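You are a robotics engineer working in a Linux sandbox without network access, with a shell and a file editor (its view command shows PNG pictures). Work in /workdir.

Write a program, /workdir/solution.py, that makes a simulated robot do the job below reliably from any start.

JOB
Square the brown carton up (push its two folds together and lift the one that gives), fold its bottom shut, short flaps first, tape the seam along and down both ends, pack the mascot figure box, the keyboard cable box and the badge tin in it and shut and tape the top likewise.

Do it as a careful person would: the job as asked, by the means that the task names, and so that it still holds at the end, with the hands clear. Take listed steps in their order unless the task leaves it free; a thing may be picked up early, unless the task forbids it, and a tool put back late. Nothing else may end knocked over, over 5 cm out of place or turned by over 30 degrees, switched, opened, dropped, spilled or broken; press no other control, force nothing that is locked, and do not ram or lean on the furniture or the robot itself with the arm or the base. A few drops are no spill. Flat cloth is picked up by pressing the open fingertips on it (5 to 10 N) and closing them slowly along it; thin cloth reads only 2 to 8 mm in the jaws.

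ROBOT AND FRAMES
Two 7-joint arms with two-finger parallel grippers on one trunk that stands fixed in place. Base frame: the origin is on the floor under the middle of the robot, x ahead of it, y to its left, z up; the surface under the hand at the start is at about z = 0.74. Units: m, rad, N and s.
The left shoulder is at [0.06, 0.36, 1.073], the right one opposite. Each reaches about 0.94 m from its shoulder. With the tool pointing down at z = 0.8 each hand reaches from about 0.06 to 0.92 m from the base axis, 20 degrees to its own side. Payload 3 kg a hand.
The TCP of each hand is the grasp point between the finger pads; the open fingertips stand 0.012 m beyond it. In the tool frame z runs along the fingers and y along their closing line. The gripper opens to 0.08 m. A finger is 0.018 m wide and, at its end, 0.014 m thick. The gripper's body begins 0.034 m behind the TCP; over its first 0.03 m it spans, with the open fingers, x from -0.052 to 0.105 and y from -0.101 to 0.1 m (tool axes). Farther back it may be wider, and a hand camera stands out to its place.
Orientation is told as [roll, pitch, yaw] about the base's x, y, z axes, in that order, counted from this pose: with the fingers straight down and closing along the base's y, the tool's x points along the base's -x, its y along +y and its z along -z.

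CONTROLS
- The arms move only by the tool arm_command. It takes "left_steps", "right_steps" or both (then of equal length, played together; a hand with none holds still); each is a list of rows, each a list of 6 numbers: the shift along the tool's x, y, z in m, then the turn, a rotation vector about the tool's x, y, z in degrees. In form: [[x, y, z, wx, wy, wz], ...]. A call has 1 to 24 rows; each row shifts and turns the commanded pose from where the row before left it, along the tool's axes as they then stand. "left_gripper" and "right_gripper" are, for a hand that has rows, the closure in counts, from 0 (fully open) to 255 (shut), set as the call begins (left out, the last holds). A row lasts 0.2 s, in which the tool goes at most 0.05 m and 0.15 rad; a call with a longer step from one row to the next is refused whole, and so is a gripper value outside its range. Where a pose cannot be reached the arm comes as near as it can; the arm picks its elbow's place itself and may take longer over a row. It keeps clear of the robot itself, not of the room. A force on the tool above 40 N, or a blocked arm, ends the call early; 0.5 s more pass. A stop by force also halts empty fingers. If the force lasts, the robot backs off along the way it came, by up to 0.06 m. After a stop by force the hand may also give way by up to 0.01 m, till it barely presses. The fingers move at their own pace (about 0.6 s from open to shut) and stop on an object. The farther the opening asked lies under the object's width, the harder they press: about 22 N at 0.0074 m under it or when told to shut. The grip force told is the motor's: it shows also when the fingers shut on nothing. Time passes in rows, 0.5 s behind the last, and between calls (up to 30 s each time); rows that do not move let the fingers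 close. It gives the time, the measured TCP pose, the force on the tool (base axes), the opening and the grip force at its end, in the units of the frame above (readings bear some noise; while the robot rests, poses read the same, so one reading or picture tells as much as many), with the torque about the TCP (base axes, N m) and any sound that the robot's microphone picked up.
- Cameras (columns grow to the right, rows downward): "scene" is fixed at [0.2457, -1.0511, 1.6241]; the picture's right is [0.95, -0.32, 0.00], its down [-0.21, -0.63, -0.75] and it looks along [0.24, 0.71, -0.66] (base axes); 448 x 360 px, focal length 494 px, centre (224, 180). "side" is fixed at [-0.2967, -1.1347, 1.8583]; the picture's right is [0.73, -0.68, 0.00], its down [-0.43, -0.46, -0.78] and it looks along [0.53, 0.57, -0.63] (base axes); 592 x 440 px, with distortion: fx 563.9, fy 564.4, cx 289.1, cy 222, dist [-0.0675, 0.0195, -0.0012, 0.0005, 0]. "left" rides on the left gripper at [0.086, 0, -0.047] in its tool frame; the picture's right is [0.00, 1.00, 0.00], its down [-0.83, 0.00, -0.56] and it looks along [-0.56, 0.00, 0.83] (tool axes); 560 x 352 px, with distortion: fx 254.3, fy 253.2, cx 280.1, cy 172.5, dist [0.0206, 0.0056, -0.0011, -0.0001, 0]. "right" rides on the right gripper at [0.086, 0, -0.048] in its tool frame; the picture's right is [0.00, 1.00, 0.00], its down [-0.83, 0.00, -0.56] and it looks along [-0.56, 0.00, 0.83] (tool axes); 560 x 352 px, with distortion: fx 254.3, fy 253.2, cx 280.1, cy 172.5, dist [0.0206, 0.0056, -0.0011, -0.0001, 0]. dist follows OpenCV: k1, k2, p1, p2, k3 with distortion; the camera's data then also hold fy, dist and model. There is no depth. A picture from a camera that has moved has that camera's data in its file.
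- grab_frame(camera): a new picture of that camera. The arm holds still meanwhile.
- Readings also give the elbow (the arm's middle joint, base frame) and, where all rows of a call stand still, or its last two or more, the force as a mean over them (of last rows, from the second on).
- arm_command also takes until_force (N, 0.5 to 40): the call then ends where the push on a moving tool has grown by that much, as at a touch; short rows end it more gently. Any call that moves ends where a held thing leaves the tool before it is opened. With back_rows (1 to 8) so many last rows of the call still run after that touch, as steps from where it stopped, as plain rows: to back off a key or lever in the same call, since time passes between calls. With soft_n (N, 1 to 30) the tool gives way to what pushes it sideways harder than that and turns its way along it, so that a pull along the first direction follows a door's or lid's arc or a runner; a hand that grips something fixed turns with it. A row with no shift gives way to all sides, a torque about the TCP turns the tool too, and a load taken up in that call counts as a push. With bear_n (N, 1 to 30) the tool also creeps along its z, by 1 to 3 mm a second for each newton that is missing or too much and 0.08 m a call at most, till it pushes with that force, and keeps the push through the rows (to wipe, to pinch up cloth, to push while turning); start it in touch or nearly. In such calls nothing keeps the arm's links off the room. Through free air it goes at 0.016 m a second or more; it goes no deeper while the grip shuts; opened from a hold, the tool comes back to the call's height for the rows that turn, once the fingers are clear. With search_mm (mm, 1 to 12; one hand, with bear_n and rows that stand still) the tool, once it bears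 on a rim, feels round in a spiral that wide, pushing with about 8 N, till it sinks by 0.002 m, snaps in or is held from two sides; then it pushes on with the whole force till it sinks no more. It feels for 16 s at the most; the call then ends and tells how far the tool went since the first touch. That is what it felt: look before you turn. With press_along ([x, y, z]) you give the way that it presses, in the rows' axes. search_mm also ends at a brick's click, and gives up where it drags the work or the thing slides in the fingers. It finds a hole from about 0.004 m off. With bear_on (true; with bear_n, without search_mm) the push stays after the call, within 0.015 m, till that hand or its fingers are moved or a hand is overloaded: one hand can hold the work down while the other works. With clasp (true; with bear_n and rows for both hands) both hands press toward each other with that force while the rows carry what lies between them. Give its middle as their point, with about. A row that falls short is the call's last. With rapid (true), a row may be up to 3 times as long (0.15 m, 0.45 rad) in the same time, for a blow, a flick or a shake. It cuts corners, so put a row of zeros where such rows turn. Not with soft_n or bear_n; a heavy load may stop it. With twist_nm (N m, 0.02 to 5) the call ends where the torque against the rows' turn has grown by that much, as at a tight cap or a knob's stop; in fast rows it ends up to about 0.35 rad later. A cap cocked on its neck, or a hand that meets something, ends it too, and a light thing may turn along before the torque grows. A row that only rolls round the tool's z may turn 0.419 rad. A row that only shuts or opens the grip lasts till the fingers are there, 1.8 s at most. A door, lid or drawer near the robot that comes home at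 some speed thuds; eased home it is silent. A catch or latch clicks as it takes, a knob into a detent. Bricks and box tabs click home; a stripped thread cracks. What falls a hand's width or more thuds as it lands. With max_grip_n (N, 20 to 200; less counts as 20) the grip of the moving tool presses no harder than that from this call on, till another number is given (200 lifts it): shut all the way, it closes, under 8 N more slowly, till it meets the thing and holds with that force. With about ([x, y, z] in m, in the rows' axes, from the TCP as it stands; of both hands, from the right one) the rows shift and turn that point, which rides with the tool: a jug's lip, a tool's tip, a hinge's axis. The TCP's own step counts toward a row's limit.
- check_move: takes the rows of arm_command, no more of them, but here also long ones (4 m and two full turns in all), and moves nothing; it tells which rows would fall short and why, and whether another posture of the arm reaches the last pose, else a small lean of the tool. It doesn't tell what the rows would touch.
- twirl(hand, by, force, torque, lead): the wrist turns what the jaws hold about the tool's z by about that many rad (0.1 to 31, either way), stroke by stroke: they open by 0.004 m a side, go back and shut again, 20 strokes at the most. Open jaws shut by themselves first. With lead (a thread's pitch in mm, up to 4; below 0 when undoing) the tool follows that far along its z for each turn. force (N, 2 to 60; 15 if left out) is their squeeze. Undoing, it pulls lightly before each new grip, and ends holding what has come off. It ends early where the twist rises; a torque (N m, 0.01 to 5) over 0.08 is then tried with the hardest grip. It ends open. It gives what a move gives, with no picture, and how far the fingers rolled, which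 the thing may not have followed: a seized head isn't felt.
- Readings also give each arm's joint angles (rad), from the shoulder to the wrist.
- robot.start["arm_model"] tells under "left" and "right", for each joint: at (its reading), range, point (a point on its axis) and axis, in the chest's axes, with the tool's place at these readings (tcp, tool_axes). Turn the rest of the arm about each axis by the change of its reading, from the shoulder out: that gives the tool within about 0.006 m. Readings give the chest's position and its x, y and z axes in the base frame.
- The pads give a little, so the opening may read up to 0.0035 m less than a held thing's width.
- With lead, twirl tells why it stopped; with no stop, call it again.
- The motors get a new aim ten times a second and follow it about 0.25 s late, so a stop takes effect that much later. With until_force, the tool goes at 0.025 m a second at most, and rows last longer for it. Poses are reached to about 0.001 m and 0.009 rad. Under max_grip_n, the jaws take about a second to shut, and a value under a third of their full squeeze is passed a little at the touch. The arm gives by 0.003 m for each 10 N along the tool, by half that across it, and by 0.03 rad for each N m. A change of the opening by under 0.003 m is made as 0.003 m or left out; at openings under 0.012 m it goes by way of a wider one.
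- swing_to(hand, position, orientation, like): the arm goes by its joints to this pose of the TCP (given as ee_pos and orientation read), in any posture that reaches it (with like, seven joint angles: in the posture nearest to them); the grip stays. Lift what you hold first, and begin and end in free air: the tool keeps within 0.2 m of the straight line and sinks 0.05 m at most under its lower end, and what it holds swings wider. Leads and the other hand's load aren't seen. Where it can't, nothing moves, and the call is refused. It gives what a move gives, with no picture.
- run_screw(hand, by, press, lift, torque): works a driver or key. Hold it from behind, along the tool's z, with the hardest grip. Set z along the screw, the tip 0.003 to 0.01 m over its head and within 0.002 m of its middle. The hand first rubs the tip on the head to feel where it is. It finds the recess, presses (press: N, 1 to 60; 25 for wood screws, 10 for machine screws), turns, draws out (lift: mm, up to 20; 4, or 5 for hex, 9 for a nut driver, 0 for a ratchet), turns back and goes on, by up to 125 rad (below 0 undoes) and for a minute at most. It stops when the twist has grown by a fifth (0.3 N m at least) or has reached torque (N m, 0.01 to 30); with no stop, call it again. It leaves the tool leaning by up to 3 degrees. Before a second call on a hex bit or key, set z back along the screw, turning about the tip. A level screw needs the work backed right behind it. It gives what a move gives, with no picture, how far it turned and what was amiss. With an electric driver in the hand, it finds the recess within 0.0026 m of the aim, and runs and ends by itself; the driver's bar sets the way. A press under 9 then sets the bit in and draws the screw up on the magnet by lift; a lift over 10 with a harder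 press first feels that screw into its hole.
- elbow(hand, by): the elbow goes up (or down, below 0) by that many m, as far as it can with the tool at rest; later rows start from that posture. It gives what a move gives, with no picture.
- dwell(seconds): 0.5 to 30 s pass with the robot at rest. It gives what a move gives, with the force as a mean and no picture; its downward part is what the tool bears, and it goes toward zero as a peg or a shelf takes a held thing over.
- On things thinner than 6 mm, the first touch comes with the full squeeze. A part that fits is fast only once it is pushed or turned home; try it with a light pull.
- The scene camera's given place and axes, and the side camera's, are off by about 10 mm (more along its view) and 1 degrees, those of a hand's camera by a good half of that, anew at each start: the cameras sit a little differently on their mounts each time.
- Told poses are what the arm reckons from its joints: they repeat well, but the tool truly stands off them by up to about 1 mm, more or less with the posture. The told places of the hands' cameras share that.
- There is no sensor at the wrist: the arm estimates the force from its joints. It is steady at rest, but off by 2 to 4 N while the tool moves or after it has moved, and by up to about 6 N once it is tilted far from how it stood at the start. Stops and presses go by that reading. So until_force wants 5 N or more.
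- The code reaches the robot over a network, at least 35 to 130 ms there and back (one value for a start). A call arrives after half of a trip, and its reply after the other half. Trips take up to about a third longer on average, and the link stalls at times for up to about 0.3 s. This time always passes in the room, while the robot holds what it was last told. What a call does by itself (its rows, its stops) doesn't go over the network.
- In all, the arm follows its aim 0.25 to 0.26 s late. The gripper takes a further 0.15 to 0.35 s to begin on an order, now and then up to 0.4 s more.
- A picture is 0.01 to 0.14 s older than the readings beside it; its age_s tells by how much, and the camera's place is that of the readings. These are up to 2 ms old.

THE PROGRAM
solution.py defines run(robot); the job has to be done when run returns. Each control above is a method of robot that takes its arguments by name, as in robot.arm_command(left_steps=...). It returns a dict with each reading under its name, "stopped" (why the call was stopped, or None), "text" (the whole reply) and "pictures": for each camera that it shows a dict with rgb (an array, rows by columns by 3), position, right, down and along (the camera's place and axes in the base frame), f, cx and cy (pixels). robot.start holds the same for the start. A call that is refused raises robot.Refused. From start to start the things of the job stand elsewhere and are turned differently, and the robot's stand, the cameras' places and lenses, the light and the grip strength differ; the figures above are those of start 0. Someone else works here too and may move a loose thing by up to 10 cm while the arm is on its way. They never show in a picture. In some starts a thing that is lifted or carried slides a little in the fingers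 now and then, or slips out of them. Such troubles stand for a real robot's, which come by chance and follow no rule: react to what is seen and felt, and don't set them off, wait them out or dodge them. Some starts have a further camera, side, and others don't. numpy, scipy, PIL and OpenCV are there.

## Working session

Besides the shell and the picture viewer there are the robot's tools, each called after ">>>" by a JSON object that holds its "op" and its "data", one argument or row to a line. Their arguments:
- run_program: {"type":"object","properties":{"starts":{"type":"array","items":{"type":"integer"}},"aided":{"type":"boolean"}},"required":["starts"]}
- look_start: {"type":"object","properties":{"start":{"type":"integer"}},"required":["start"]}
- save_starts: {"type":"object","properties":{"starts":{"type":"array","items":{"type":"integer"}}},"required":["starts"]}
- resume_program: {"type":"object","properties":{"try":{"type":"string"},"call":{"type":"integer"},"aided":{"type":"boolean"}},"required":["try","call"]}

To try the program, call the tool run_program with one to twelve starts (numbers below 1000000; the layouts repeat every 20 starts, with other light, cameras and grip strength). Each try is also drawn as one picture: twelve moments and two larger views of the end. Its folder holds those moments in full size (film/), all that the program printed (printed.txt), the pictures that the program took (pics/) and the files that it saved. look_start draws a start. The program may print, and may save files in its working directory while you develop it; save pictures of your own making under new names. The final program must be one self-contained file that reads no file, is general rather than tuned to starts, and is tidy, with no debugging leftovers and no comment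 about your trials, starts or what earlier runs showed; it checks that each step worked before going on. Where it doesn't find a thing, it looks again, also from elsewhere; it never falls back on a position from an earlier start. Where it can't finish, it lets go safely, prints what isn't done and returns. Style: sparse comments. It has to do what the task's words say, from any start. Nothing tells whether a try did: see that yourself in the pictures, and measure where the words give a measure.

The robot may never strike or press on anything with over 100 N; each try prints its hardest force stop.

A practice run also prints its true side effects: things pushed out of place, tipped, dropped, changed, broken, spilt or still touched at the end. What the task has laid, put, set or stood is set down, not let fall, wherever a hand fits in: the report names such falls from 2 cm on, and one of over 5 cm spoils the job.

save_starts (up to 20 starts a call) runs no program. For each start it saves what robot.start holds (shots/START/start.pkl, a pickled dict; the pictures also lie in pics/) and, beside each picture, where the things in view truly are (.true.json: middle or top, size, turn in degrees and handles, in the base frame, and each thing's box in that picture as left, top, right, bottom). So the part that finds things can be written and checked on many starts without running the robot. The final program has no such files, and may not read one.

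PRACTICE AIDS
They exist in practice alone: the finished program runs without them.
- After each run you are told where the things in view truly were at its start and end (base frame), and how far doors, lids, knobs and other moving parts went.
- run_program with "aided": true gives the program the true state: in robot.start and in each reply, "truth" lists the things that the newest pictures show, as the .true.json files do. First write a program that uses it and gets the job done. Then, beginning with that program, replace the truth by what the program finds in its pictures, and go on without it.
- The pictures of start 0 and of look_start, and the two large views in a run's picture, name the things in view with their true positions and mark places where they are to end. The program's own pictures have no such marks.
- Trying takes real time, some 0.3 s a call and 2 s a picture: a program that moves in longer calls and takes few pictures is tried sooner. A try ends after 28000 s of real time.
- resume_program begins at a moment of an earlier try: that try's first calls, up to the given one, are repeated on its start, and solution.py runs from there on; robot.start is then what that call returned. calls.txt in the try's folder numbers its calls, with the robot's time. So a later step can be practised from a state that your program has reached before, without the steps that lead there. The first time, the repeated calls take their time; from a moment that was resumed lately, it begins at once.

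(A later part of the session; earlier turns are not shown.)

View /workdir/v/a.png

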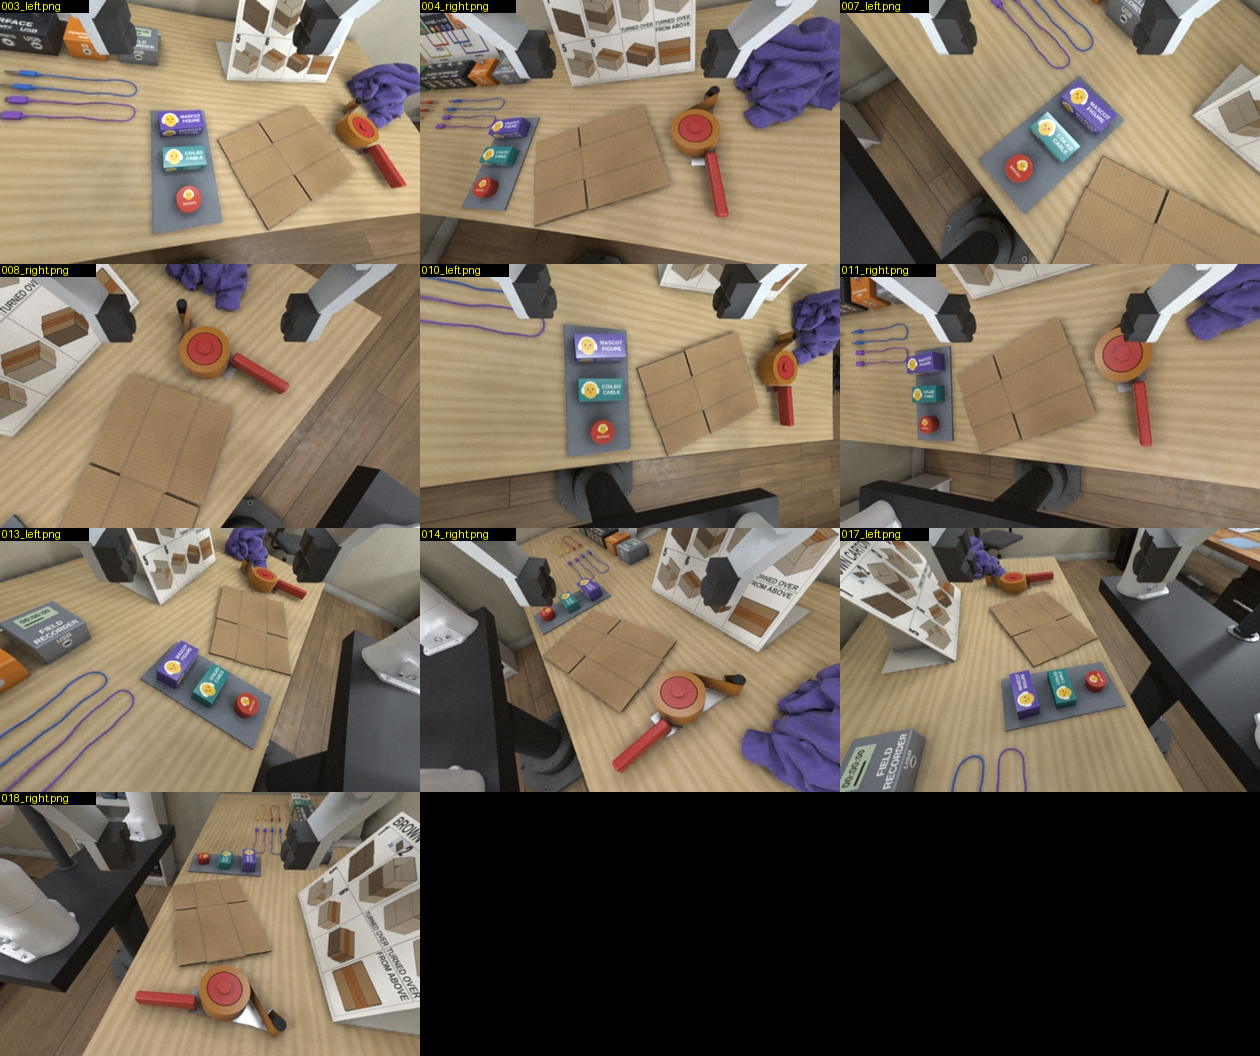

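```bash
cd /workdir; echo ------; cat exp/lib0.py; echo -----; cat exp/g0.py
```

```text
------
import time
import numpy as np
import cv2
from scipy.spatial.transform import Rotation as Rot
np.set_printoptions(precision=4, suppress=True, linewidth=160)

R0 = np.diag([-1.0, 1.0, -1.0])
X, Y, Z = np.eye(3)
CAM_AT = np.array([0.086, 0, -0.0475])
CAM_AXES = np.array([[0, 1, 0], [-0.8264, 0, -0.563], [-0.563, 0, 0.8264]]).T

def V(*a): return np.array(a, float)
def unit(v): return np.asarray(v, float) / np.linalg.norm(v)
def rot(axis, deg): return Rot.from_rotvec(unit(axis) * np.radians(deg)).as_matrix()
def from_rpy(o): return Rot.from_euler('xyz', o).as_matrix() @ R0
def to_rpy(R): return Rot.from_matrix(R @ R0).as_euler('xyz')
def down(yaw=0): return rot(Z, yaw) @ R0
def frame(z, x=None, y=None):
    z = unit(z)
    if x is not None:
        x = unit(x - z * (x @ z)); return np.column_stack([x, np.cross(z, x), z])
    y = unit(y - z * (y @ z)); return np.column_stack([np.cross(y, z), y, z])
def cam_pose(eye, at, right):
    a = unit(at - eye); r = unit(right - a * (right @ a))
    R = np.column_stack([r, np.cross(a, r), a]) @ CAM_AXES.T
    R = Rot.from_matrix(R).as_matrix()
    return eye - R @ CAM_AT, R

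class Bot:
    def __init__(s, robot):
        s.r = robot; s.last = robot.start; s.cmd = {}
        s.truth = {}; s.log = open('truth.jsonl','w')
        s.take(robot.start)
        for h in ('left', 'right'): s.cmd[h] = s.pose(h)
    def take(s, o):
        if 'left_ee_pos' in o: s.last = o
        tr = o.get('truth')
        if tr:
            if isinstance(tr, dict): tr = tr.get('things', tr)
            for t in tr: s.truth[t['name']] = t
            import json; s.log.write(json.dumps({'t':o.get('t'),'things':tr})+'\n'); s.log.flush()
        return o
    def pose(s, h): return np.array(s.last[h + '_ee_pos'], float), from_rpy(s.last[h + '_orientation'])
    def force(s, h): return np.array(s.last[h + '_force'], float)
    def q(s, h): return np.array(s.last[h + '_joint angles'], float)
    def info(s, tag='', hands='lr', q=False):
        o = s.last
        print(f"[{tag}] t={o['t']:.1f}", (o.get('stopped') or '')[:110])
        for h in ('left', 'right'):
            if h[0] in hands: print('   ', h[0], s.pose(h)[0], 'err', ((s.pose(h)[0] - s.cmd[h][0]) * 1000).round(1), 'F', s.force(h), *(('q', s.q(h).round(2)) if q else ()))
    def swing(s, h, p, R, like=None):
        kw = {} if like is None else {'like': [float(v) for v in like]}
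        o = s.take(s.r.swing_to(hand=h, position=[float(v) for v in p], orientation=[float(v) for v in to_rpy(R)], **kw))
        s.cmd[h] = (np.array(p, float), R)
        return o
    def rows(s, h, poses):
        p0, Ra = s.cmd[h]; out = []
        for p, R in poses:
            out.append([float(v) for v in np.r_[Ra.T @ (p - p0), np.degrees(Rot.from_matrix(Ra.T @ R).as_rotvec())]])
            p0, Ra = p, R
        return out
    def play(s, paths, grip=None, **kw):
        n = max(len(v) for v in paths.values())
        paths = {h: list(v) + [v[-1]] * (n - len(v)) for h, v in paths.items()}
        fine = {h: [] for h in paths}; at = {h: s.cmd[h] for h in paths}
        for k in range(n):
            m = max(len(s.line(at[h], v[k], 0.046, 0.14)) for h, v in paths.items())
            for h, v in paths.items(): fine[h] += s.line(at[h], v[k], n=m); at[h] = v[k]
        paths = fine; n = max(len(v) for v in paths.values())
        for i in range(0, n, 24):
            a = dict(kw)
            for h, v in paths.items():
                a[h + '_steps'] = s.rows(h, v[i:i + 24])
                if grip and h in grip and i == 0: a[h + '_gripper'] = int(grip[h])
            o = s.take(s.r.arm_command(**a))
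            for h, v in paths.items(): s.cmd[h] = v[i:i + 24][-1]
            short=[o[k] for k in o if 'out of reach' in k]
            if short: print('SHORT',str(short)[:150]); o['stopped']=o['stopped'] or 'short'
            if o['stopped'] or 'bear_n' in kw or 'soft_n' in kw:
                for h in paths: s.cmd[h] = s.pose(h)
                if o['stopped']: break
        return o
    def line(s, a, b, step=0.04, turn=0.13, n=None):
        (p0, Ra), (p1, Rb) = a, b
        w = Rot.from_matrix(Ra.T @ Rb).as_rotvec()
        n = n or max(1, int(np.ceil(max(np.linalg.norm(p1 - p0) / step, np.linalg.norm(w) / turn))))
        return [(p0 + (p1 - p0) * k / n, Ra @ Rot.from_rotvec(w * k / n).as_matrix()) for k in range(1, n + 1)]
    def go(s, step=0.04, turn=0.13, grip=None, **kw):
        """left=/right= one pose or a list of poses; legs are played together."""
        goals = {h: kw.pop(h) for h in ('left', 'right') if h in kw}
        goals = {h: (g if isinstance(g, list) else [g]) for h, g in goals.items()}
        m = max(len(g) for g in goals.values())
        at = {h: s.cmd[h] for h in goals}; paths = {h: [] for h in goals}
        for k in range(m):
            to = {}
            for h, g in goals.items():
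                p, R = g[min(k, len(g) - 1)]
                to[h] = (at[h][0] if p is None else np.array(p, float), at[h][1] if R is None else R)
            n = max(len(s.line(at[h], to[h], step, turn)) for h in goals)
            for h in goals: paths[h] += s.line(at[h], to[h], n=n)
            at = to
        return s.play(paths, grip, **kw)
    def grip(s, n=1, **kw):
        g = {h: kw.pop(h) for h in ('left', 'right') if h in kw}
        return s.play({h: [s.cmd[h]] * n for h in g}, g, **kw)
    def pic(s, cam):
        o = s.take(s.r.grab_frame(camera=cam))
        return o['pictures'][cam]
    def show(s, *keys):
        for n, t in s.truth.items():
            if any(k in n for k in keys):
                print('   T', n, {k: t[k] for k in ('centre', 'yaw', 'tilt', 'now', 'handles', 'top', 'size') if k in t})

def cart(b):
    T=b.truth
    s=' '.join(f"{n[13:].replace(' flap','').replace(' bottom','B').replace(' top','T').replace(' wall','W')}={T[n]['now']:.0f}" for n in sorted(T) if 'now' in T[n])
    c=T.get('brown carton',{})
    print('    C',c.get('centre'),c.get('yaw'),c.get('tilt'),s)
def hdir(d): return V(np.cos(np.radians(d)),np.sin(np.radians(d)),0)
-----
def gunpose(roller,t,phi,ug=-0.045,beta=0):
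    u=-np.cos(np.radians(phi))*Z-np.sin(np.radians(phi))*t; v=np.sin(np.radians(phi))*Z-np.cos(np.radians(phi))*t; w=np.cross(u,v)
    return roller+(ug-0.1415)*u+0.033*v, frame(-w*np.cos(np.radians(beta))+u*np.sin(np.radians(beta)),y=v)
def gun(b):
    g=b.truth['red tape gun']; p,R=b.pose('right')
    c=R.T@(V(*g['centre'])-p); h=R.T@(V(*g['handles'][0])-p)
    print('    gun in tool: centre',(c*1000).round(),'handle',(h*1000).round(),'yaw',g['yaw'],'tilt',g['tilt'],'w',b.last['right_width'],'G',b.last['right_grasp_force'],'M',V(*b.last['right_wrist_torque']))
    for n,t in b.truth.items():
        if 'tape' in n and n!='red tape gun': print('    ',t)
class Gun:
    def __init__(s,b,r,psi,phi): s.b=b; s.st=np.r_[r,psi,phi]
    def pose(s,x): return gunpose(x[:3],hdir(x[3]),x[4])
    def to(s,*keys,step=0.02,**kw):
        P=[]
        for k in keys:
            k=np.array([s.st[i] if k[i] is None else k[i] for i in range(5)],float); d=np.abs(k-s.st)
            n=int(np.ceil(max(np.linalg.norm(d[:3])/step,d[3]/6,d[4]/6,1)))
            P+=[s.pose(s.st+(k-s.st)*i/n) for i in range(1,n+1)]; s.st=k
        return s.b.play({'right':P},**kw)
def lean(d,tau,cam=1):
    c,s=np.cos(np.radians(tau)),np.sin(np.radians(tau))
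    return frame(-(c*Z+s*d),x=cam*(c*d-s*Z))
def touch(P,m,R):
    return P-R@V(-0.009*np.clip(8*(m@R[:,0]),-1,1),0,0.012),R
def say(b,tag): print(tag,b.force('left'),b.force('right'),(b.last['stopped'] or '')[:70]); cart(b)
```

```bash
cd /workdir && for f in e11 e14 e15 e17 e26; do echo "--- $f"; cat exp/$f.py; done
```

```text
--- e11
TR=[(0,1.5,-5,2.5,9),(0,1.5,-5,5,9),(0,1.5,-5,6.5,9),(0,3,-5,5,9),(3,1.8,-5,2.5,9),(3,1.8,-5,5,9),(3,3.5,-5,4,9),(0,1.5,-5,8,9)]
def trials(b):
    first=True
    t=b.truth['brown carton inside']; a=hdir(t['yaw']); bb=np.cross(Z,a)
    c=V(*t['top'])+0.045*bb; c[2]=0.74
    for tl,zl,tr,zr,pre in TR:
        RL=rot(bb,-tl)@frame(-Z,x=-a); RR=rot(bb,tr)@frame(-Z,x=a); tip=V(-0.009,0,0.012)
        def st(pre,al=2,up=0):
            d=0.15*(np.cos(np.radians(al))-1)*a+0.15*(np.sin(np.radians(al))-np.sin(np.radians(2)))*Z
            return (c-0.105*a+(zl/1000+up)*Z+pre/1000*a-RL@tip,RL),(c+0.255*a+(zr/1000+up)*Z-pre/1000*a+d-RR@tip,RR)
        l,r=st(-8); l2,r2=st(-8,up=0.1 if first else 0.008)
        b.go(left=[l2,l],right=[r2,r],grip={'left':100,'right':100},step=0.03)
        if first: b.pic('side'); first=False
        def play(S): b.play({'left':[s[0] for s in S],'right':[s[1] for s in S]})
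        play([st(-4),st(0),st(pre/2),st(pre)]); z=[round((b.pose(h)[0]+b.pose(h)[1]@tip)[2]*1000-740,1) for h in('left','right')]; f0=round((b.force('right')-b.force('left'))@a/2)
        play([st(pre,x) for x in (4,6,8,11,14)])
        T=b.truth; print((tl,zl,tr,zr,pre),'al',T['brown carton left wall']['now'],'F',f0,round((b.force('right')-b.force('left'))@a/-2),'z',T['brown carton back wall']['centre'][2],*z)
        play([st(pre,x) for x in (9,5,2)]+[st(0),st(-8)])
def run(robot):
    b = Bot(robot); trials(b)
    t=b.truth['brown carton inside']; a=hdir(t['yaw']); bb=np.cross(Z,a)
    c=V(*t['top'])+0.045*bb; c[2]=0.7433
    B0=c+0.105*a
    def state(al,rho,tl,tr,pre,sh):
        B=B0+sh*a
        L=B+0.21*(-np.cos(np.radians(rho))*a+np.sin(np.radians(rho))*Z)
        R=B+0.15*(np.cos(np.radians(al-rho))*a+np.sin(np.radians(al-rho))*Z)
        RL=rot(bb,-tl)@frame(-Z,x=-a); RR=rot(bb,tr)@frame(-Z,x=a)
        r=0.0033*min(1,al/60)
        return (L+RL@V(0.009,0,-0.010)+(pre-r)*a,RL),(R+RR@V(0.009,0,-0.009)-(pre-r)*a,RR)
    def rep(tag):
        T=b.truth; C=T.get('brown carton'); s=str(T['brown carton left wall']['now'])
        if C:
            f=-np.cos(np.radians(C['tilt']))*a+np.sin(np.radians(C['tilt']))*Z; L=V(*C['centre'])+0.105*f; al=T['brown carton left wall']['now']; sg=np.radians(al-C['tilt'])
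            B=L-0.21*f; R=B+0.15*(np.cos(sg)*a+np.sin(sg)*Z)
            s=f"al {al:.0f} rho {C['tilt']} yaw {C['yaw']} dB {((B-B0)@a*1000):.0f},{(B-B0)[2]*1000:.0f} "+' '.join(str((b.pose(h)[1].T@(P-b.pose(h)[0])*1000).round()) for h,P in(('left',L),('right',R)))
        print(tag,s,b.force('left'),b.force('right'),(b.last['stopped'] or '')[:60])
    def path(k0,k1,n):
        S=[state(*(np.array(k0)+(np.array(k1)-k0)*x)) for x in np.linspace(0,1,n+1)[1:]]
        b.play({'left':[s[0] for s in S],'right':[s[1] for s in S]}); rep(k1[0]); return k1
    l,r=state(2,0,3,-5,-0.010,0)
    b.go(left=l,right=r,step=0.02); b.pic('side')
    k=[2,0,3,-5,.009,0]; l,r=state(*k); b.go(left=l,right=r,step=0.004)
    for k1,n in (([12,0,3,-5,.008,0],5),([40,0,3,0,.002,0],8),([60,12,5,0,.001,0],5),([90,32,12,0,0,0],6),([128,54,27,10,0,0],8),([150,64,40,20,0,0],6),([165,68,50,28,0,0],6)):
        k=path(k,k1,n)
        if k[0]==60: b.pic('side')
    b.pic('side'); b.pic('scene')
    for k1,n in (([150,64,40,20,0,0],5),([120,45,30,8,0,0],6),([102,25,30,8,0,0],6),([95,14,33,8,0,0],5)):
        k=path(k,k1,n)
    b.go(right=(b.cmd['right'][0]+0.03*a,None),step=0.01); rep('right off')
    b.go(left=(b.cmd['left'][0]-0.025*Z-0.012*a,None),step=0.005); rep('down')
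    b.go(left=(b.cmd['left'][0]-0.03*a+0.01*Z,None),step=0.005); b.pic('side'); rep('off')
--- e14
def run(robot):
    b = Bot(robot)
    t={'top':[0.367,-0.13,0.818],'yaw':-76}; a=hdir(t['yaw']); bb=np.cross(Z,a)
    c=V(*t['top'])+0.045*bb; c[2]=0.7433
    B0=c+0.105*a
    def folds(al,rho):
        return B0+0.21*(-np.cos(np.radians(rho))*a+np.sin(np.radians(rho))*Z), B0+0.15*(np.cos(np.radians(al-rho))*a+np.sin(np.radians(al-rho))*Z)
    def state(al,rho,tl,tr,pre,sh):
        L,R=folds(al,rho)
        RL=rot(bb,-tl)@frame(-Z,x=-a); RR=rot(bb,tr)@frame(-Z,x=a)
        r=0.0033*min(1,al/60)
        return (L+RL@V(0.009,0,-0.010)+(pre-r)*a,RL),(R+RR@V(0.009,0,-0.009)-(pre-r)*a,RR)
    def play(S,tag): b.play({'left':[s[0] for s in S],'right':[s[1] for s in S]}); b.info(tag); cart(b)
    def path(k0,k1,n):
        play([state(*(np.array(k0)+(np.array(k1)-k0)*x)) for x in np.linspace(0,1,n+1)[1:]],k1[0]); return k1
    k=[128,54,27,10,0,0]; b.cmd['left'],b.cmd['right']=state(*k); b.pic('side')
    for k1,n in (([133,52,38,25,0,0],4),([135,45.6,50,45,0.003,0],6)):
        k=path(k,k1,n)
    S0=state(*k); M=sum(folds(135,45.6))/2
    def st(kap,h,op=0):
        K=rot(-a,kap); m=V(M[0],M[1],0.74+h)
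        return tuple((m+K@(p-M)+s*op*a,K@R) for (p,R),s in zip(S0,(-1,1)))
    play([st(0,h) for h in (.16,.175,.195)]+[st(x,.21) for x in np.linspace(0,45,8)],'45'); b.pic('side')
    play([st(x,.21) for x in np.linspace(45,90,8)[1:]]+[st(90,h) for h in (.18,.15,.135,.13,.126)],'90'); b.pic('side'); b.pic('scene'); b.info(q=True)
    play([st(90,.126,x) for x in (.002,.005,.012,.02,.03,.04,.05,.06,.07,.08,.09)],'open'); b.pic('side')
    play([st(90,h,.095) for h in (.16,.2,.24,.28)],'up'); b.pic('side'); b.pic('scene')
    b.show('bottom flap')
--- e15
def run(robot):
    b = Bot(robot)
    C=V(0.415,-0.152,0.913); e=hdir(-115); n=np.cross(Z,e)
    R=frame(-Z,y=-e)
    def play(S,tag): b.play({'left':[s[0] for s in S],'right':[s[1] for s in S]}); print(tag,b.force('left'),b.force('right'),(b.last['stopped'] or '')[:60]); cart(b)
    def short(d,h,tau=10):
        out=[]
        for s in (-1,1):
            Rh=rot(n,s*tau)@R
            P=C+s*(0.107-d)*e+h*Z
            out.append((P-Rh@V(0,s*0.04,0.012),Rh))
        return out
    l,r=short(-0.035,0.13)
    b.go(left=[(b.cmd['left'][0]+0.08*Z-0.03*e,None),l],right=[(b.cmd['right'][0]+0.08*Z+0.03*e,None),r],grip={'left':0,'right':0}); b.info('above',q=True)
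    l,r=short(-0.03,0.045); b.go(left=l,right=r); b.pic('side')
    play([short(d,.045) for d in np.linspace(-.03,.022,7)],'in'); b.pic('side')
    play([short(.022,h) for h in np.linspace(.04,.002,6)],'flat'); b.pic('side')
    play([short(.022,h) for h in np.linspace(0,-.018,5)],'over'); b.pic('side'); b.pic('left')
    play([short(.022,h) for h in np.linspace(-.01,.06,6)]+[short(0,.12)],'off'); b.pic('side'); b.pic('left'); b.pic('scene')
--- e17
def run(robot):
    b = Bot(robot)
    C=V(0.417,-0.149,0.913); e=hdir(-114); n=np.cross(Z,e)
    def flap(s,g,r,R,along=0,gap=0):
        g=np.radians(g); u=np.cos(g)*Z-s*np.sin(g)*n; m=np.sin(g)*Z+s*np.cos(g)*n
        return touch(C+s*0.0767*n+0.004*Z+along*e+r*u+(0.002+gap)*m,m,R)
    def pinch(g,back=0):
        K=rot(e,-g); H=C-0.0767*n+0.004*Z
        return H+K@(0.062*Z-(0.093+back)*e),K@lean(-e,72)
    R0_=lean(-n,0); RH=lean(n,0); RF=lean(n,40)
    hold=lambda h:touch(C+0.03*n+0.003*e+h*Z,Z,RH)
    p=b.cmd['right'][0]+0.02*Z
    b.go(right=[(p,rot(Z,90)@R0_),(hold(.14)[0]+.05*e,rot(Z,179)@R0_),hold(.13),hold(.05)],left=[(pinch(0,.05)[0]+.09*Z,lean(-e,20)),pinch(0,.06),pinch(0,.04)],grip={'left':130,'right':0}); b.info('q',q=True)
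    b.go(right=hold(-0.004),left=pinch(0),step=0.012); say(b,'held')
    b.grip(4,left=255); print(b.last['left_width'],b.last['left_grasp_force'])
    b.play({'left':[pinch(g) for g in range(3,37,3)]}); say(b,'36'); b.pic('scene'); print(b.last['left_width'],b.last['left_wrist_torque'])
    if b.truth['brown carton front bottom flap']['now']<25: return
    b.go(right=[hold(.05),hold(.13)]); say(b,'right up')
    b.play({'left':[pinch(g) for g in range(42,67,6)]}); say(b,'66'); b.info('q',q=True)
    b.play({'left':[pinch(g) for g in range(60,35,-6)]}); b.grip(3,left=130); b.go(left=pinch(36,.05),step=.02); say(b,'free'); b.pic('scene')
    d=rot(Z,25)@-n; RD=lean(d,45,-1)
    both=lambda x,h:touch(C+.035*e+x*n+(.006+h)*Z,Z,RD)
    r=flap(1,0,.065,RF,0,.025)
    b.go(left=[(pinch(36,.06)[0]+.08*Z,lean(-e,30)),both(-.09,.12),both(-.075,.065)],right=[(r[0]+.09*Z,None),(r[0]+.07*Z,RF),r],grip={'left':0,'right':100}); b.info('q',q=True); b.pic('scene')
    b.play({'left':[both(np.interp(h,[0,.03,.065],[-.04,-.05,-.075]),h) for h in np.linspace(.06,-.004,10)]}); say(b,'near')
    b.play({'right':[flap(1,0,.065,RF,0,x) for x in (.012,.004)]+[flap(1,g,np.interp(g,[0,30,90],[.065,.052,.03]),RF) for g in range(0,91,6)]+[flap(1,90,.028,RF,0,-.002)]}); say(b,'far'); b.pic('scene')
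    b.go(left=[both(-.04,.002),both(0,.002)],step=.01); b.go(left=both(0,-.004),step=.002); say(b,'both')
    b.go(right=(b.cmd['right'][0]+.05*n+.08*Z,None)); say(b,'alone'); b.info('q',q=True); b.pic('scene'); b.pic('side')
--- e26
def run(robot):
    b = Bot(robot); BE,UG=-16,-.052
    def gp(C,psi,s,h,f): t=hdir(psi); return gunpose(C+s*t+h*Z,t,f,UG,BE)
    C=V(.56,-.16,.919); b.pic('right')
    b.swing('left',V(.5,.2,1.15),down(-60),like=[0,0,0,2.2,0,1,0]); b.info('l',q=True,hands='l')
    b.swing('right',*gp(C,70,-.15,.07,-10),like=[-1.04,-1.0,1.24,2.8,-2.55,.75,.7]); b.info('use',q=True,hands='r'); b.pic('side'); b.pic('right'); b.pic('scene'); gun(b)
    K=[(-.15,0,-25),(-.135,-.05,-45),(-.117,0,-45),(-.105,.01,-30),(-.07,.01,-15),(0,.01,0),(.095,.01,30),(.117,0,54),(.117,-.07,54),(.117,-.07,36),(.16,-.07,36),(.17,.08,36)]
    for cx,cy,psi in ((.52,-.08,84),(.52,-.14,80),(.56,-.16,82),(.56,-.16,76),(.56,-.16,70),(.6,-.15,76),(.6,-.1,82)):
      for top in (.919,.848):
        P=[gp(V(cx,cy,top),psi,*k) for k in K]
        o=robot.check_move(right_steps=b.rows('right',P)); print(cx,cy,psi,top,o['text'][:150])
```

```bash
cd /workdir && for f in e22 e25 f1 p3; do echo "--- $f"; cat exp/$f.py; done; echo; cat exp/kin.py
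```

```text
--- e22
def run(robot):
    b = Bot(robot)
    C=V(0.4165,-0.1495,0.919); psi=250; e=hdir(psi); n=np.cross(Z,e)
    at=lambda s,h,y=0:C+s*e+h*Z+y*n
    G=Gun(b,at(-.135,-.05),psi,-20); b.cmd['right']=G.pose(G.st)
    b.go(left=(b.cmd['left'][0]-.004*Z,None),step=.003)
    def rep(t):
        p,R=b.pose('right'); r=p+R@V(-0.1865,-0.033,0); print(t,((r-C)@e*1000).round(1),((r-C)[2]*1000).round(1),'Fe',(b.force('right')@e).round(1),b.force('right')[2],b.force('left'),b.last['text'].split('\n')[-1][:30]*('heard' in b.last['text']))
    G.to([*at(-.13,-.055),None,-50]); rep('free')
    G.to([*at(-.114,-.055),None,None],step=.004); rep('wall')
    G.to([*at(-.114,-.002),None,None],step=.008); rep('c')
    G.to(*[[*at(-.1085-.006*np.cos(x),-.002+.009*np.sin(x)),None,-50+15*x] for x in (.4,.8,1.2,1.57)],[*at(-.07,.007),None,-10],step=.008); rep('top'); cart(b)
    p=b.cmd['left'][0]
    b.go(left=[(p+.02*Z,None),(p+.04*Z-.13*n-.03*e,None)])
    G.to([*at(.04,.007),None,20],[*at(.095,.007),None,50],step=.012); rep('edge'); cart(b)
    RD=lean(rot(Z,-15)@-n,45,-1); both=lambda h:touch(at(-.02,h),Z,RD)
    b.go(left=[(b.cmd['left'][0]+.03*Z,RD),both(.05),both(.004)]); b.go(left=both(-.007),step=.003); rep('hold')
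    G.to(*[[*at(.1085+.005*np.sin(x),-.002+.009*np.cos(x)),None,60] for x in (0,.4,.8,1.2,1.57)],step=.006); rep('corner')
    G.to([*at(.1135,-.078),None,60],step=.008); rep('down'); b.pic('scene')
    G.to([*at(.1145,-.078),None,48]); rep('48')
    G.to([*at(.1165,-.078),None,38]); rep('38')
    G.to([*at(.15,-.078),None,38],step=.008); rep('off'); cart(b)
    G.to([*at(.2,.03,.05),None,15],step=.02); b.pic('scene'); gun(b)
    p=b.cmd['left'][0]
    b.go(left=[(p+.02*Z,None),(p+.04*Z-.13*n-.03*e,None),cam_pose(at(-.24,.03,-.15),at(-.11,-.04),e-n)]); b.pic('left'); cart(b)
    u=hdir(0); v=np.cross(Z,u); p=V(0.513,-0.494,0.767)-0.045*u-0.016*v; R=down(0)
    b.go(right=[(p+.25*Z,R),(p+.02*Z,R)],step=.03,turn=.1); b.go(right=(p,R),step=.005); b.grip(right=90,n=3); b.go(right=(p+.2*Z,R)); gun(b); b.pic('scene'); b.pic('side'); cart(b); b.info(q=True)
--- e25
def run(robot):
    b = Bot(robot)
    C=V(0.4165,-0.1495,0.919); psi=250; e=hdir(psi); n=np.cross(Z,e)
    at=lambda s,h,y=0:C+s*e+h*Z+y*n
    G=Gun(b,at(-.07,.007),psi,-10); b.cmd['right']=G.pose(G.st)
    B=np.array([e,n,Z])
    def rep(t):
        p,R=b.pose('right'); r=p+R@V(-0.1865,-0.033,0); pc,Rc=b.cmd['right']; c=b.truth['brown carton']
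        print(t,(B@(r-C)*1000).round(),'dR',np.degrees(B@Rot.from_matrix(R@Rc.T).as_rotvec()).round(1),'F',(B@b.force('right')).round(),'C',(B@(V(*c['centre'])-C)*1000).round(),c['yaw'],b.last.get('heard',''))
    b.go(left=(b.cmd['left'][0]+.12*Z+.05*Y,None)); b.pic('scene'); rep('0')
    G.to([*at(.04,.007),None,15],step=.012); rep('mid')
    G.to([*at(.095,.007),None,45],step=.012); rep('edge')
    G.to(*[[*at(.1085+.010*np.sin(x),-.002+.010*np.cos(x)),None,60] for x in (0,.4,.8,1.2,1.57)],step=.006); rep('corner')
    G.to([*at(.1175,-.04),None,60],step=.008); rep('down')
    G.to([*at(.1165,-.075),None,60],step=.008); rep('down'); b.pic('scene')
    for f in (52,46,40,34):
        G.to([*at(.1165,-.075),None,f]); rep(f)
        if 'snap' in str(b.last.get('heard')): break
    G.to([*at(.15,-.075),None,None],step=.008); rep('off'); cart(b)
    G.to([*at(.2,.03,.05),None,15],step=.02); b.pic('scene'); rep('away')
    u=hdir(0); v=np.cross(Z,u); p=V(0.513,-0.494,0.767)-0.045*u-0.016*v; R=down(0)
    b.go(right=[(p+.25*Z,R),(p+.02*Z,R)],step=.03,turn=.1); b.go(right=(p,R),step=.005); b.grip(right=90,n=3); b.go(right=(p+.28*Z,R)); gun(b); b.pic('scene'); b.pic('side'); cart(b); b.info(q=True)
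--- f1
def quarter(A, c, e, corners, h0, kappa, to):
    f = np.cross(e, Z)
    RR = lean(rot(Z, 8) @ -e, 77, -1); corner = vec(0.009, 0.008 * np.sign(RR[:, 1] @ e), TIP)
    def hands(P, turn, gl, gr=None):
        K = rot(-e, turn - kappa); gr = gl if gr is None else gr
        return {'left': touching(P + (0.1086 + gl) * e, e, K @ lean(e, 77, -1)), 'right': (P - (0.1086 + gr) * e - RR @ corner, RR)}
    def play(S, **kw): A.move(**{h: [s[h] for s in S] for h in HANDS}, **kw)
    def rep(tag):
        print(tag, [round(A.force(h) @ e) for h in HANDS], (A.aim['left'][1].T @ vec(*A.now['left_wrist_torque'])).round(2), T('')['centre'], T('')['yaw'], T('')['tilt'], A.width('left'))
    P = c + (0.74 + h0) * Z; G = -0.005
    depth = lambda t: max(-(a * sin(t) + b * cos(t)) for a, b in corners)
    play([hands(P + 0.10 * Z, 0, 0.035), hands(P, 0, 0.025)], grip={'left': counts(0.05), 'right': SHUT}); say(A, 'beside', q=True, c=False); pic(A, 'side'); rep('b')
    play([hands(P, 0, 0.006, 0.012), hands(P, 0, -0.004, 0.012), hands(P, 0, G - 0.004, G + 0.004)], step=0.004); rep('clasp')
    P = P - 0.004 * e; c = c - 0.004 * e
    play([hands(P + 0.012 * Z, 0, G)], step=0.006); rep('up')
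    for t0 in (0, 30, 60):
        play([hands(c + (to - c) * min(1, t / 45) + (0.74 + depth(t) + 0.012) * Z, t, G) for t in range(t0 + 6, t0 + 31, 6)], step=0.03); rep(t0 + 30)
    say(A, 'turned', q=True, c=False); pic(A, 'side')
    Q = to + (0.74 + depth(90)) * Z
    play([hands(Q, 90, G), hands(Q, 90, 0.004)], step=0.004); rep('set')
    play([hands(Q, 90, 0.03), hands(Q + 0.12 * Z, 90, 0.045)]); pic(A, 'side'); rep('off')
def run(robot):
    A = Arms(robot); _take(robot.start)
    C = vec(0.420, -0.131, 0); e = heading(73); f = np.cross(e, Z)
    for h, s in SIDE.items():
        A.swing(h, (vec(0.45, -0.15 + s * 0.3, 1.12), down(0)))
    A.move(left=(A.aim['left'][0], down(70)), right=(A.aim['right'][0], down(-100))); pic(A, 'side')
    W = 0.0786
    to = vec(0.45, -0.16, 0)
    quarter(A, C + 0.03 * f, e, [(a - 0.03, b - 0.127) for a in (-W, W) for b in (0, 0.18)], 0.127, 45, to)
    if T('')['tilt'] == 90: return
    back = to - 0.053 * f
    quarter(A, back + 0.075 * f, e, [(a - 0.075, b - W - 0.035) for a in (0, 0.18) for b in (0, 2 * W)], W + 0.035, 66, to)
    for n, t in TRUTH.items():
        if 'brown' in n: print(n[6:], t.get('centre', t.get('top')), t.get('pivot', ''), t.get('size', ''))
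    pic(A, 'scene')
--- p3
def box():
    l, r = vec(*T('left wall')['centre']), vec(*T('right wall')['centre']); c = (l + r) / 2; c[2] = 0
    e = unit(l - r); e = e * np.sign(e[1])
    return c, e, np.cross(e, Z)
def run(robot):
    A = Arms(robot); _take(robot.start)
    for h, s in SIDE.items():
        A.move(**{h: (A.aim[h][0] + 0.15 * Z + s * 0.02 * Y, down(s * 60))})
        A.move(**{h: (vec(0.45, -0.15 + s * 0.35, 1.12), down(0))}, grip={h: OPEN})
    pic(A, 'side', 'left')
    def item(n):
        C, e, f = box(); B = np.array([e, f, Z])
        t = TRUTH[n]; print('  ', n, (B @ (vec(*t['centre']) - C - 0.747 * Z) * 1000).round(), round(t['yaw'] - bearing(f)), t['tilt'], 'z', t['foot_top_z'], A.heard)
    for n, gam, deep, tau, s in (('mascot figure box', 24, 0.011, -20, -0.019), ('keyboard cable box', 24, 0.008, 20, 0.019), ('badge tin', -18, 0.002, -20, -0.019)):
        t = TRUTH[n]; u = heading(t['yaw']); u = u * np.sign(u @ vec(-1, 1, 0))
        R = lean(u, gam)
        p = vec(*t['centre']) + (0 if 'tin' in n else t['size'][0] / 2 - 0.013) * u; p[2] = t['foot_top_z'][1] - deep
        A.move(left=[(p + 0.25 * Z, R), (p + 0.04 * Z, R)], grip={'left': counts(0.072)}); A.move(left=(p, R), step=0.015); A.grip(left=SHUT); pic(A, 'side')
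        A.move(left=(p + 0.27 * Z, R)); pic(A, 'left'); say(A, n, q=True, c=False); item(n)
        C, e, f = box(); B = np.array([e, f, Z])
        R = rot(f, tau) @ rot(e, 18) @ frame(-Z, y=e)
        P = C + (0.038 - 0.0767) * f + s * e
        A.move(left=[(P + 1.03 * Z, R), (P + 0.99 * Z, R)]); pic(A, 'left'); item(n)
        ok = A.move(left=(P + 0.80 * Z, R), step=0.005, until_force=6, must=False)
        C2, e2, _ = box()
        print('tcp', (B @ (A.pose('left')[0] - C - 0.747 * Z) * 1000).round(), 'F', (B @ A.force('left')).round(), 'dC', (B @ (C2 - C) * 1000).round(), round(bearing(e2) - bearing(e), 1), T('')['tilt'], [T(k + ' top flap')['now'] for k in ('back', 'front', 'left', 'right')])
        pic(A, 'left'); item(n)
        A.grip(left=counts(0.068)); item(n)
        A.move(left=(P + 0.98 * Z, R)); A.move(left=(C + 1.02 * Z + 0.02 * f, rot(e, -25) @ frame(-Z, y=e))); pic(A, 'left'); item(n)

def spin(axis, ang):
    return Rot.from_rotvec(np.asarray(ang)[..., None] * axis).as_matrix()
def turn_between(w, u, v):
    return np.arctan2(np.cross(u, v) @ w, (u * v).sum(-1) - (u @ w) * (v @ w))
def two_turns(w1, w2, u, v, sign):
    """Angles about w1 and w2 that take u to v (w2 first)."""
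    k, n = w1 @ w2, np.cross(w1, w2)
    a = (k * (u @ w2) - v @ w1) / (k * k - 1); b = (k * (v @ w1) - u @ w2) / (k * k - 1)
    g = ((u * u).sum(-1) - a * a - b * b - 2 * a * b * k) / (n @ n)
    m = a[:, None] * w1 + b[:, None] * w2 + sign * np.sqrt(np.abs(g))[:, None] * n
    return turn_between(w1, m, v), turn_between(w2, u, m), g >= 0
class Arm:
    def __init__(s, start, hand):
        m = start['arm_model'][hand]
        C = np.array(start['chest axes'], float).T; o = np.array(start['chest position'], float)
        s.at = np.array(m['at']); s.lo, s.hi = np.array(m['range']).T
        s.pt = np.array(m['point']) @ C.T + o
        s.ax = np.array([unit(C @ a) for a in np.array(m['axis'])])
        s.tcp = C @ m['tcp'] + o
        s.R = Rot.from_matrix(C @ np.array(m['tool_axes']).T).as_matrix()
    def fk(s, q):
        R, t, pts = np.eye(3), np.zeros(3), []
        for i, d in enumerate(q - s.at):
            pts.append(R @ s.pt[i] + t)
            R = R @ spin(s.ax[i], d)
            t = pts[-1] - R @ s.pt[i]
        return R @ s.tcp + t, R @ s.R, np.array(pts)
    def margin(s, q): return np.minimum(q - s.lo, s.hi - q)
    def postures(s, p, R, n=230):
        """All joint solutions within the limits, sampled over the last joint."""
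        ax, S, E, W, F = s.ax, s.pt[1], s.pt[3], s.pt[5], s.pt[6]
        d7 = np.linspace(s.lo[6], s.hi[6], n) - s.at[6]
        Rt = R @ s.R.T
        G = Rt @ spin(ax[6], -d7)
        Wn = p + Rt @ (F - s.tcp) + G @ (W - F)
        u, v = (x - ax[3] * (x @ ax[3]) for x in (W - E, S - E))
        c = (u @ u + v @ v - ((Wn - S) ** 2).sum(-1)) / (2 * np.linalg.norm(u) * np.linalg.norm(v))
        mid = turn_between(ax[3], u, v)
        d4 = mid + np.sign(-mid) * np.arccos(np.clip(c, -1, 1))
        R4 = spin(ax[3], d4); out = []
        for s1 in (1, -1):
            d5, d6, ok = two_turns(ax[4], ax[5], np.einsum('nji,nj->ni', G, S - Wn), (S - E) @ R4 + E - W, s1)
            M = G @ (R4 @ spin(ax[4], d5) @ spin(ax[5], d6)).transpose(0, 2, 1)
            for s2 in (1, -1):
                d1, d2, ok2 = two_turns(ax[0], ax[1], np.tile(ax[2], (n, 1)), M @ ax[2], s2)
                N = (spin(ax[0], d1) @ spin(ax[1], d2)).transpose(0, 2, 1) @ M
                d3 = turn_between(ax[2], np.tile(ax[3], (n, 1)), N @ ax[3])
                q = np.column_stack([d1, d2, d3, d4, d5, d6, d7]) + s.at
                mid7 = (s.lo + s.hi) / 2
                q = (q - mid7 + np.pi) % (2 * np.pi) - np.pi + mid7
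                out.append(q[ok & ok2 & (np.abs(c) <= 1) & (s.margin(q).min(1) >= 0)])
        return np.vstack(out)
    def route(s, poses, q0=None, jump=0.45):
        """The joint path along the poses that keeps farthest from the limits."""
        Q, back = [], []
        for k, (p, R) in enumerate(poses):
            q = s.postures(p, R)
            if not len(q): return -1 + k / len(poses), None
            m = s.margin(q).min(1)
            if k == 0: score = m if q0 is None else np.where(np.abs(q - q0).max(1) < jump, m, -9)
            else:
                D = np.abs(q[:, None] - Q[-1][None]).max(2)
                c = np.where(D < jump, score[None] - 0.01 * D, -9); back.append(c.argmax(1)); score = np.minimum(c.max(1), m)
            if score.max() < -1: return -1 + k / len(poses), None
            Q.append(q)
        i = score.argmax(); best = score[i]; path = [Q[-1][i]]
        for q, b in zip(Q[-2::-1], back[::-1]): i = b[i]; path.append(q[i])
        return best, np.array(path[::-1])
```

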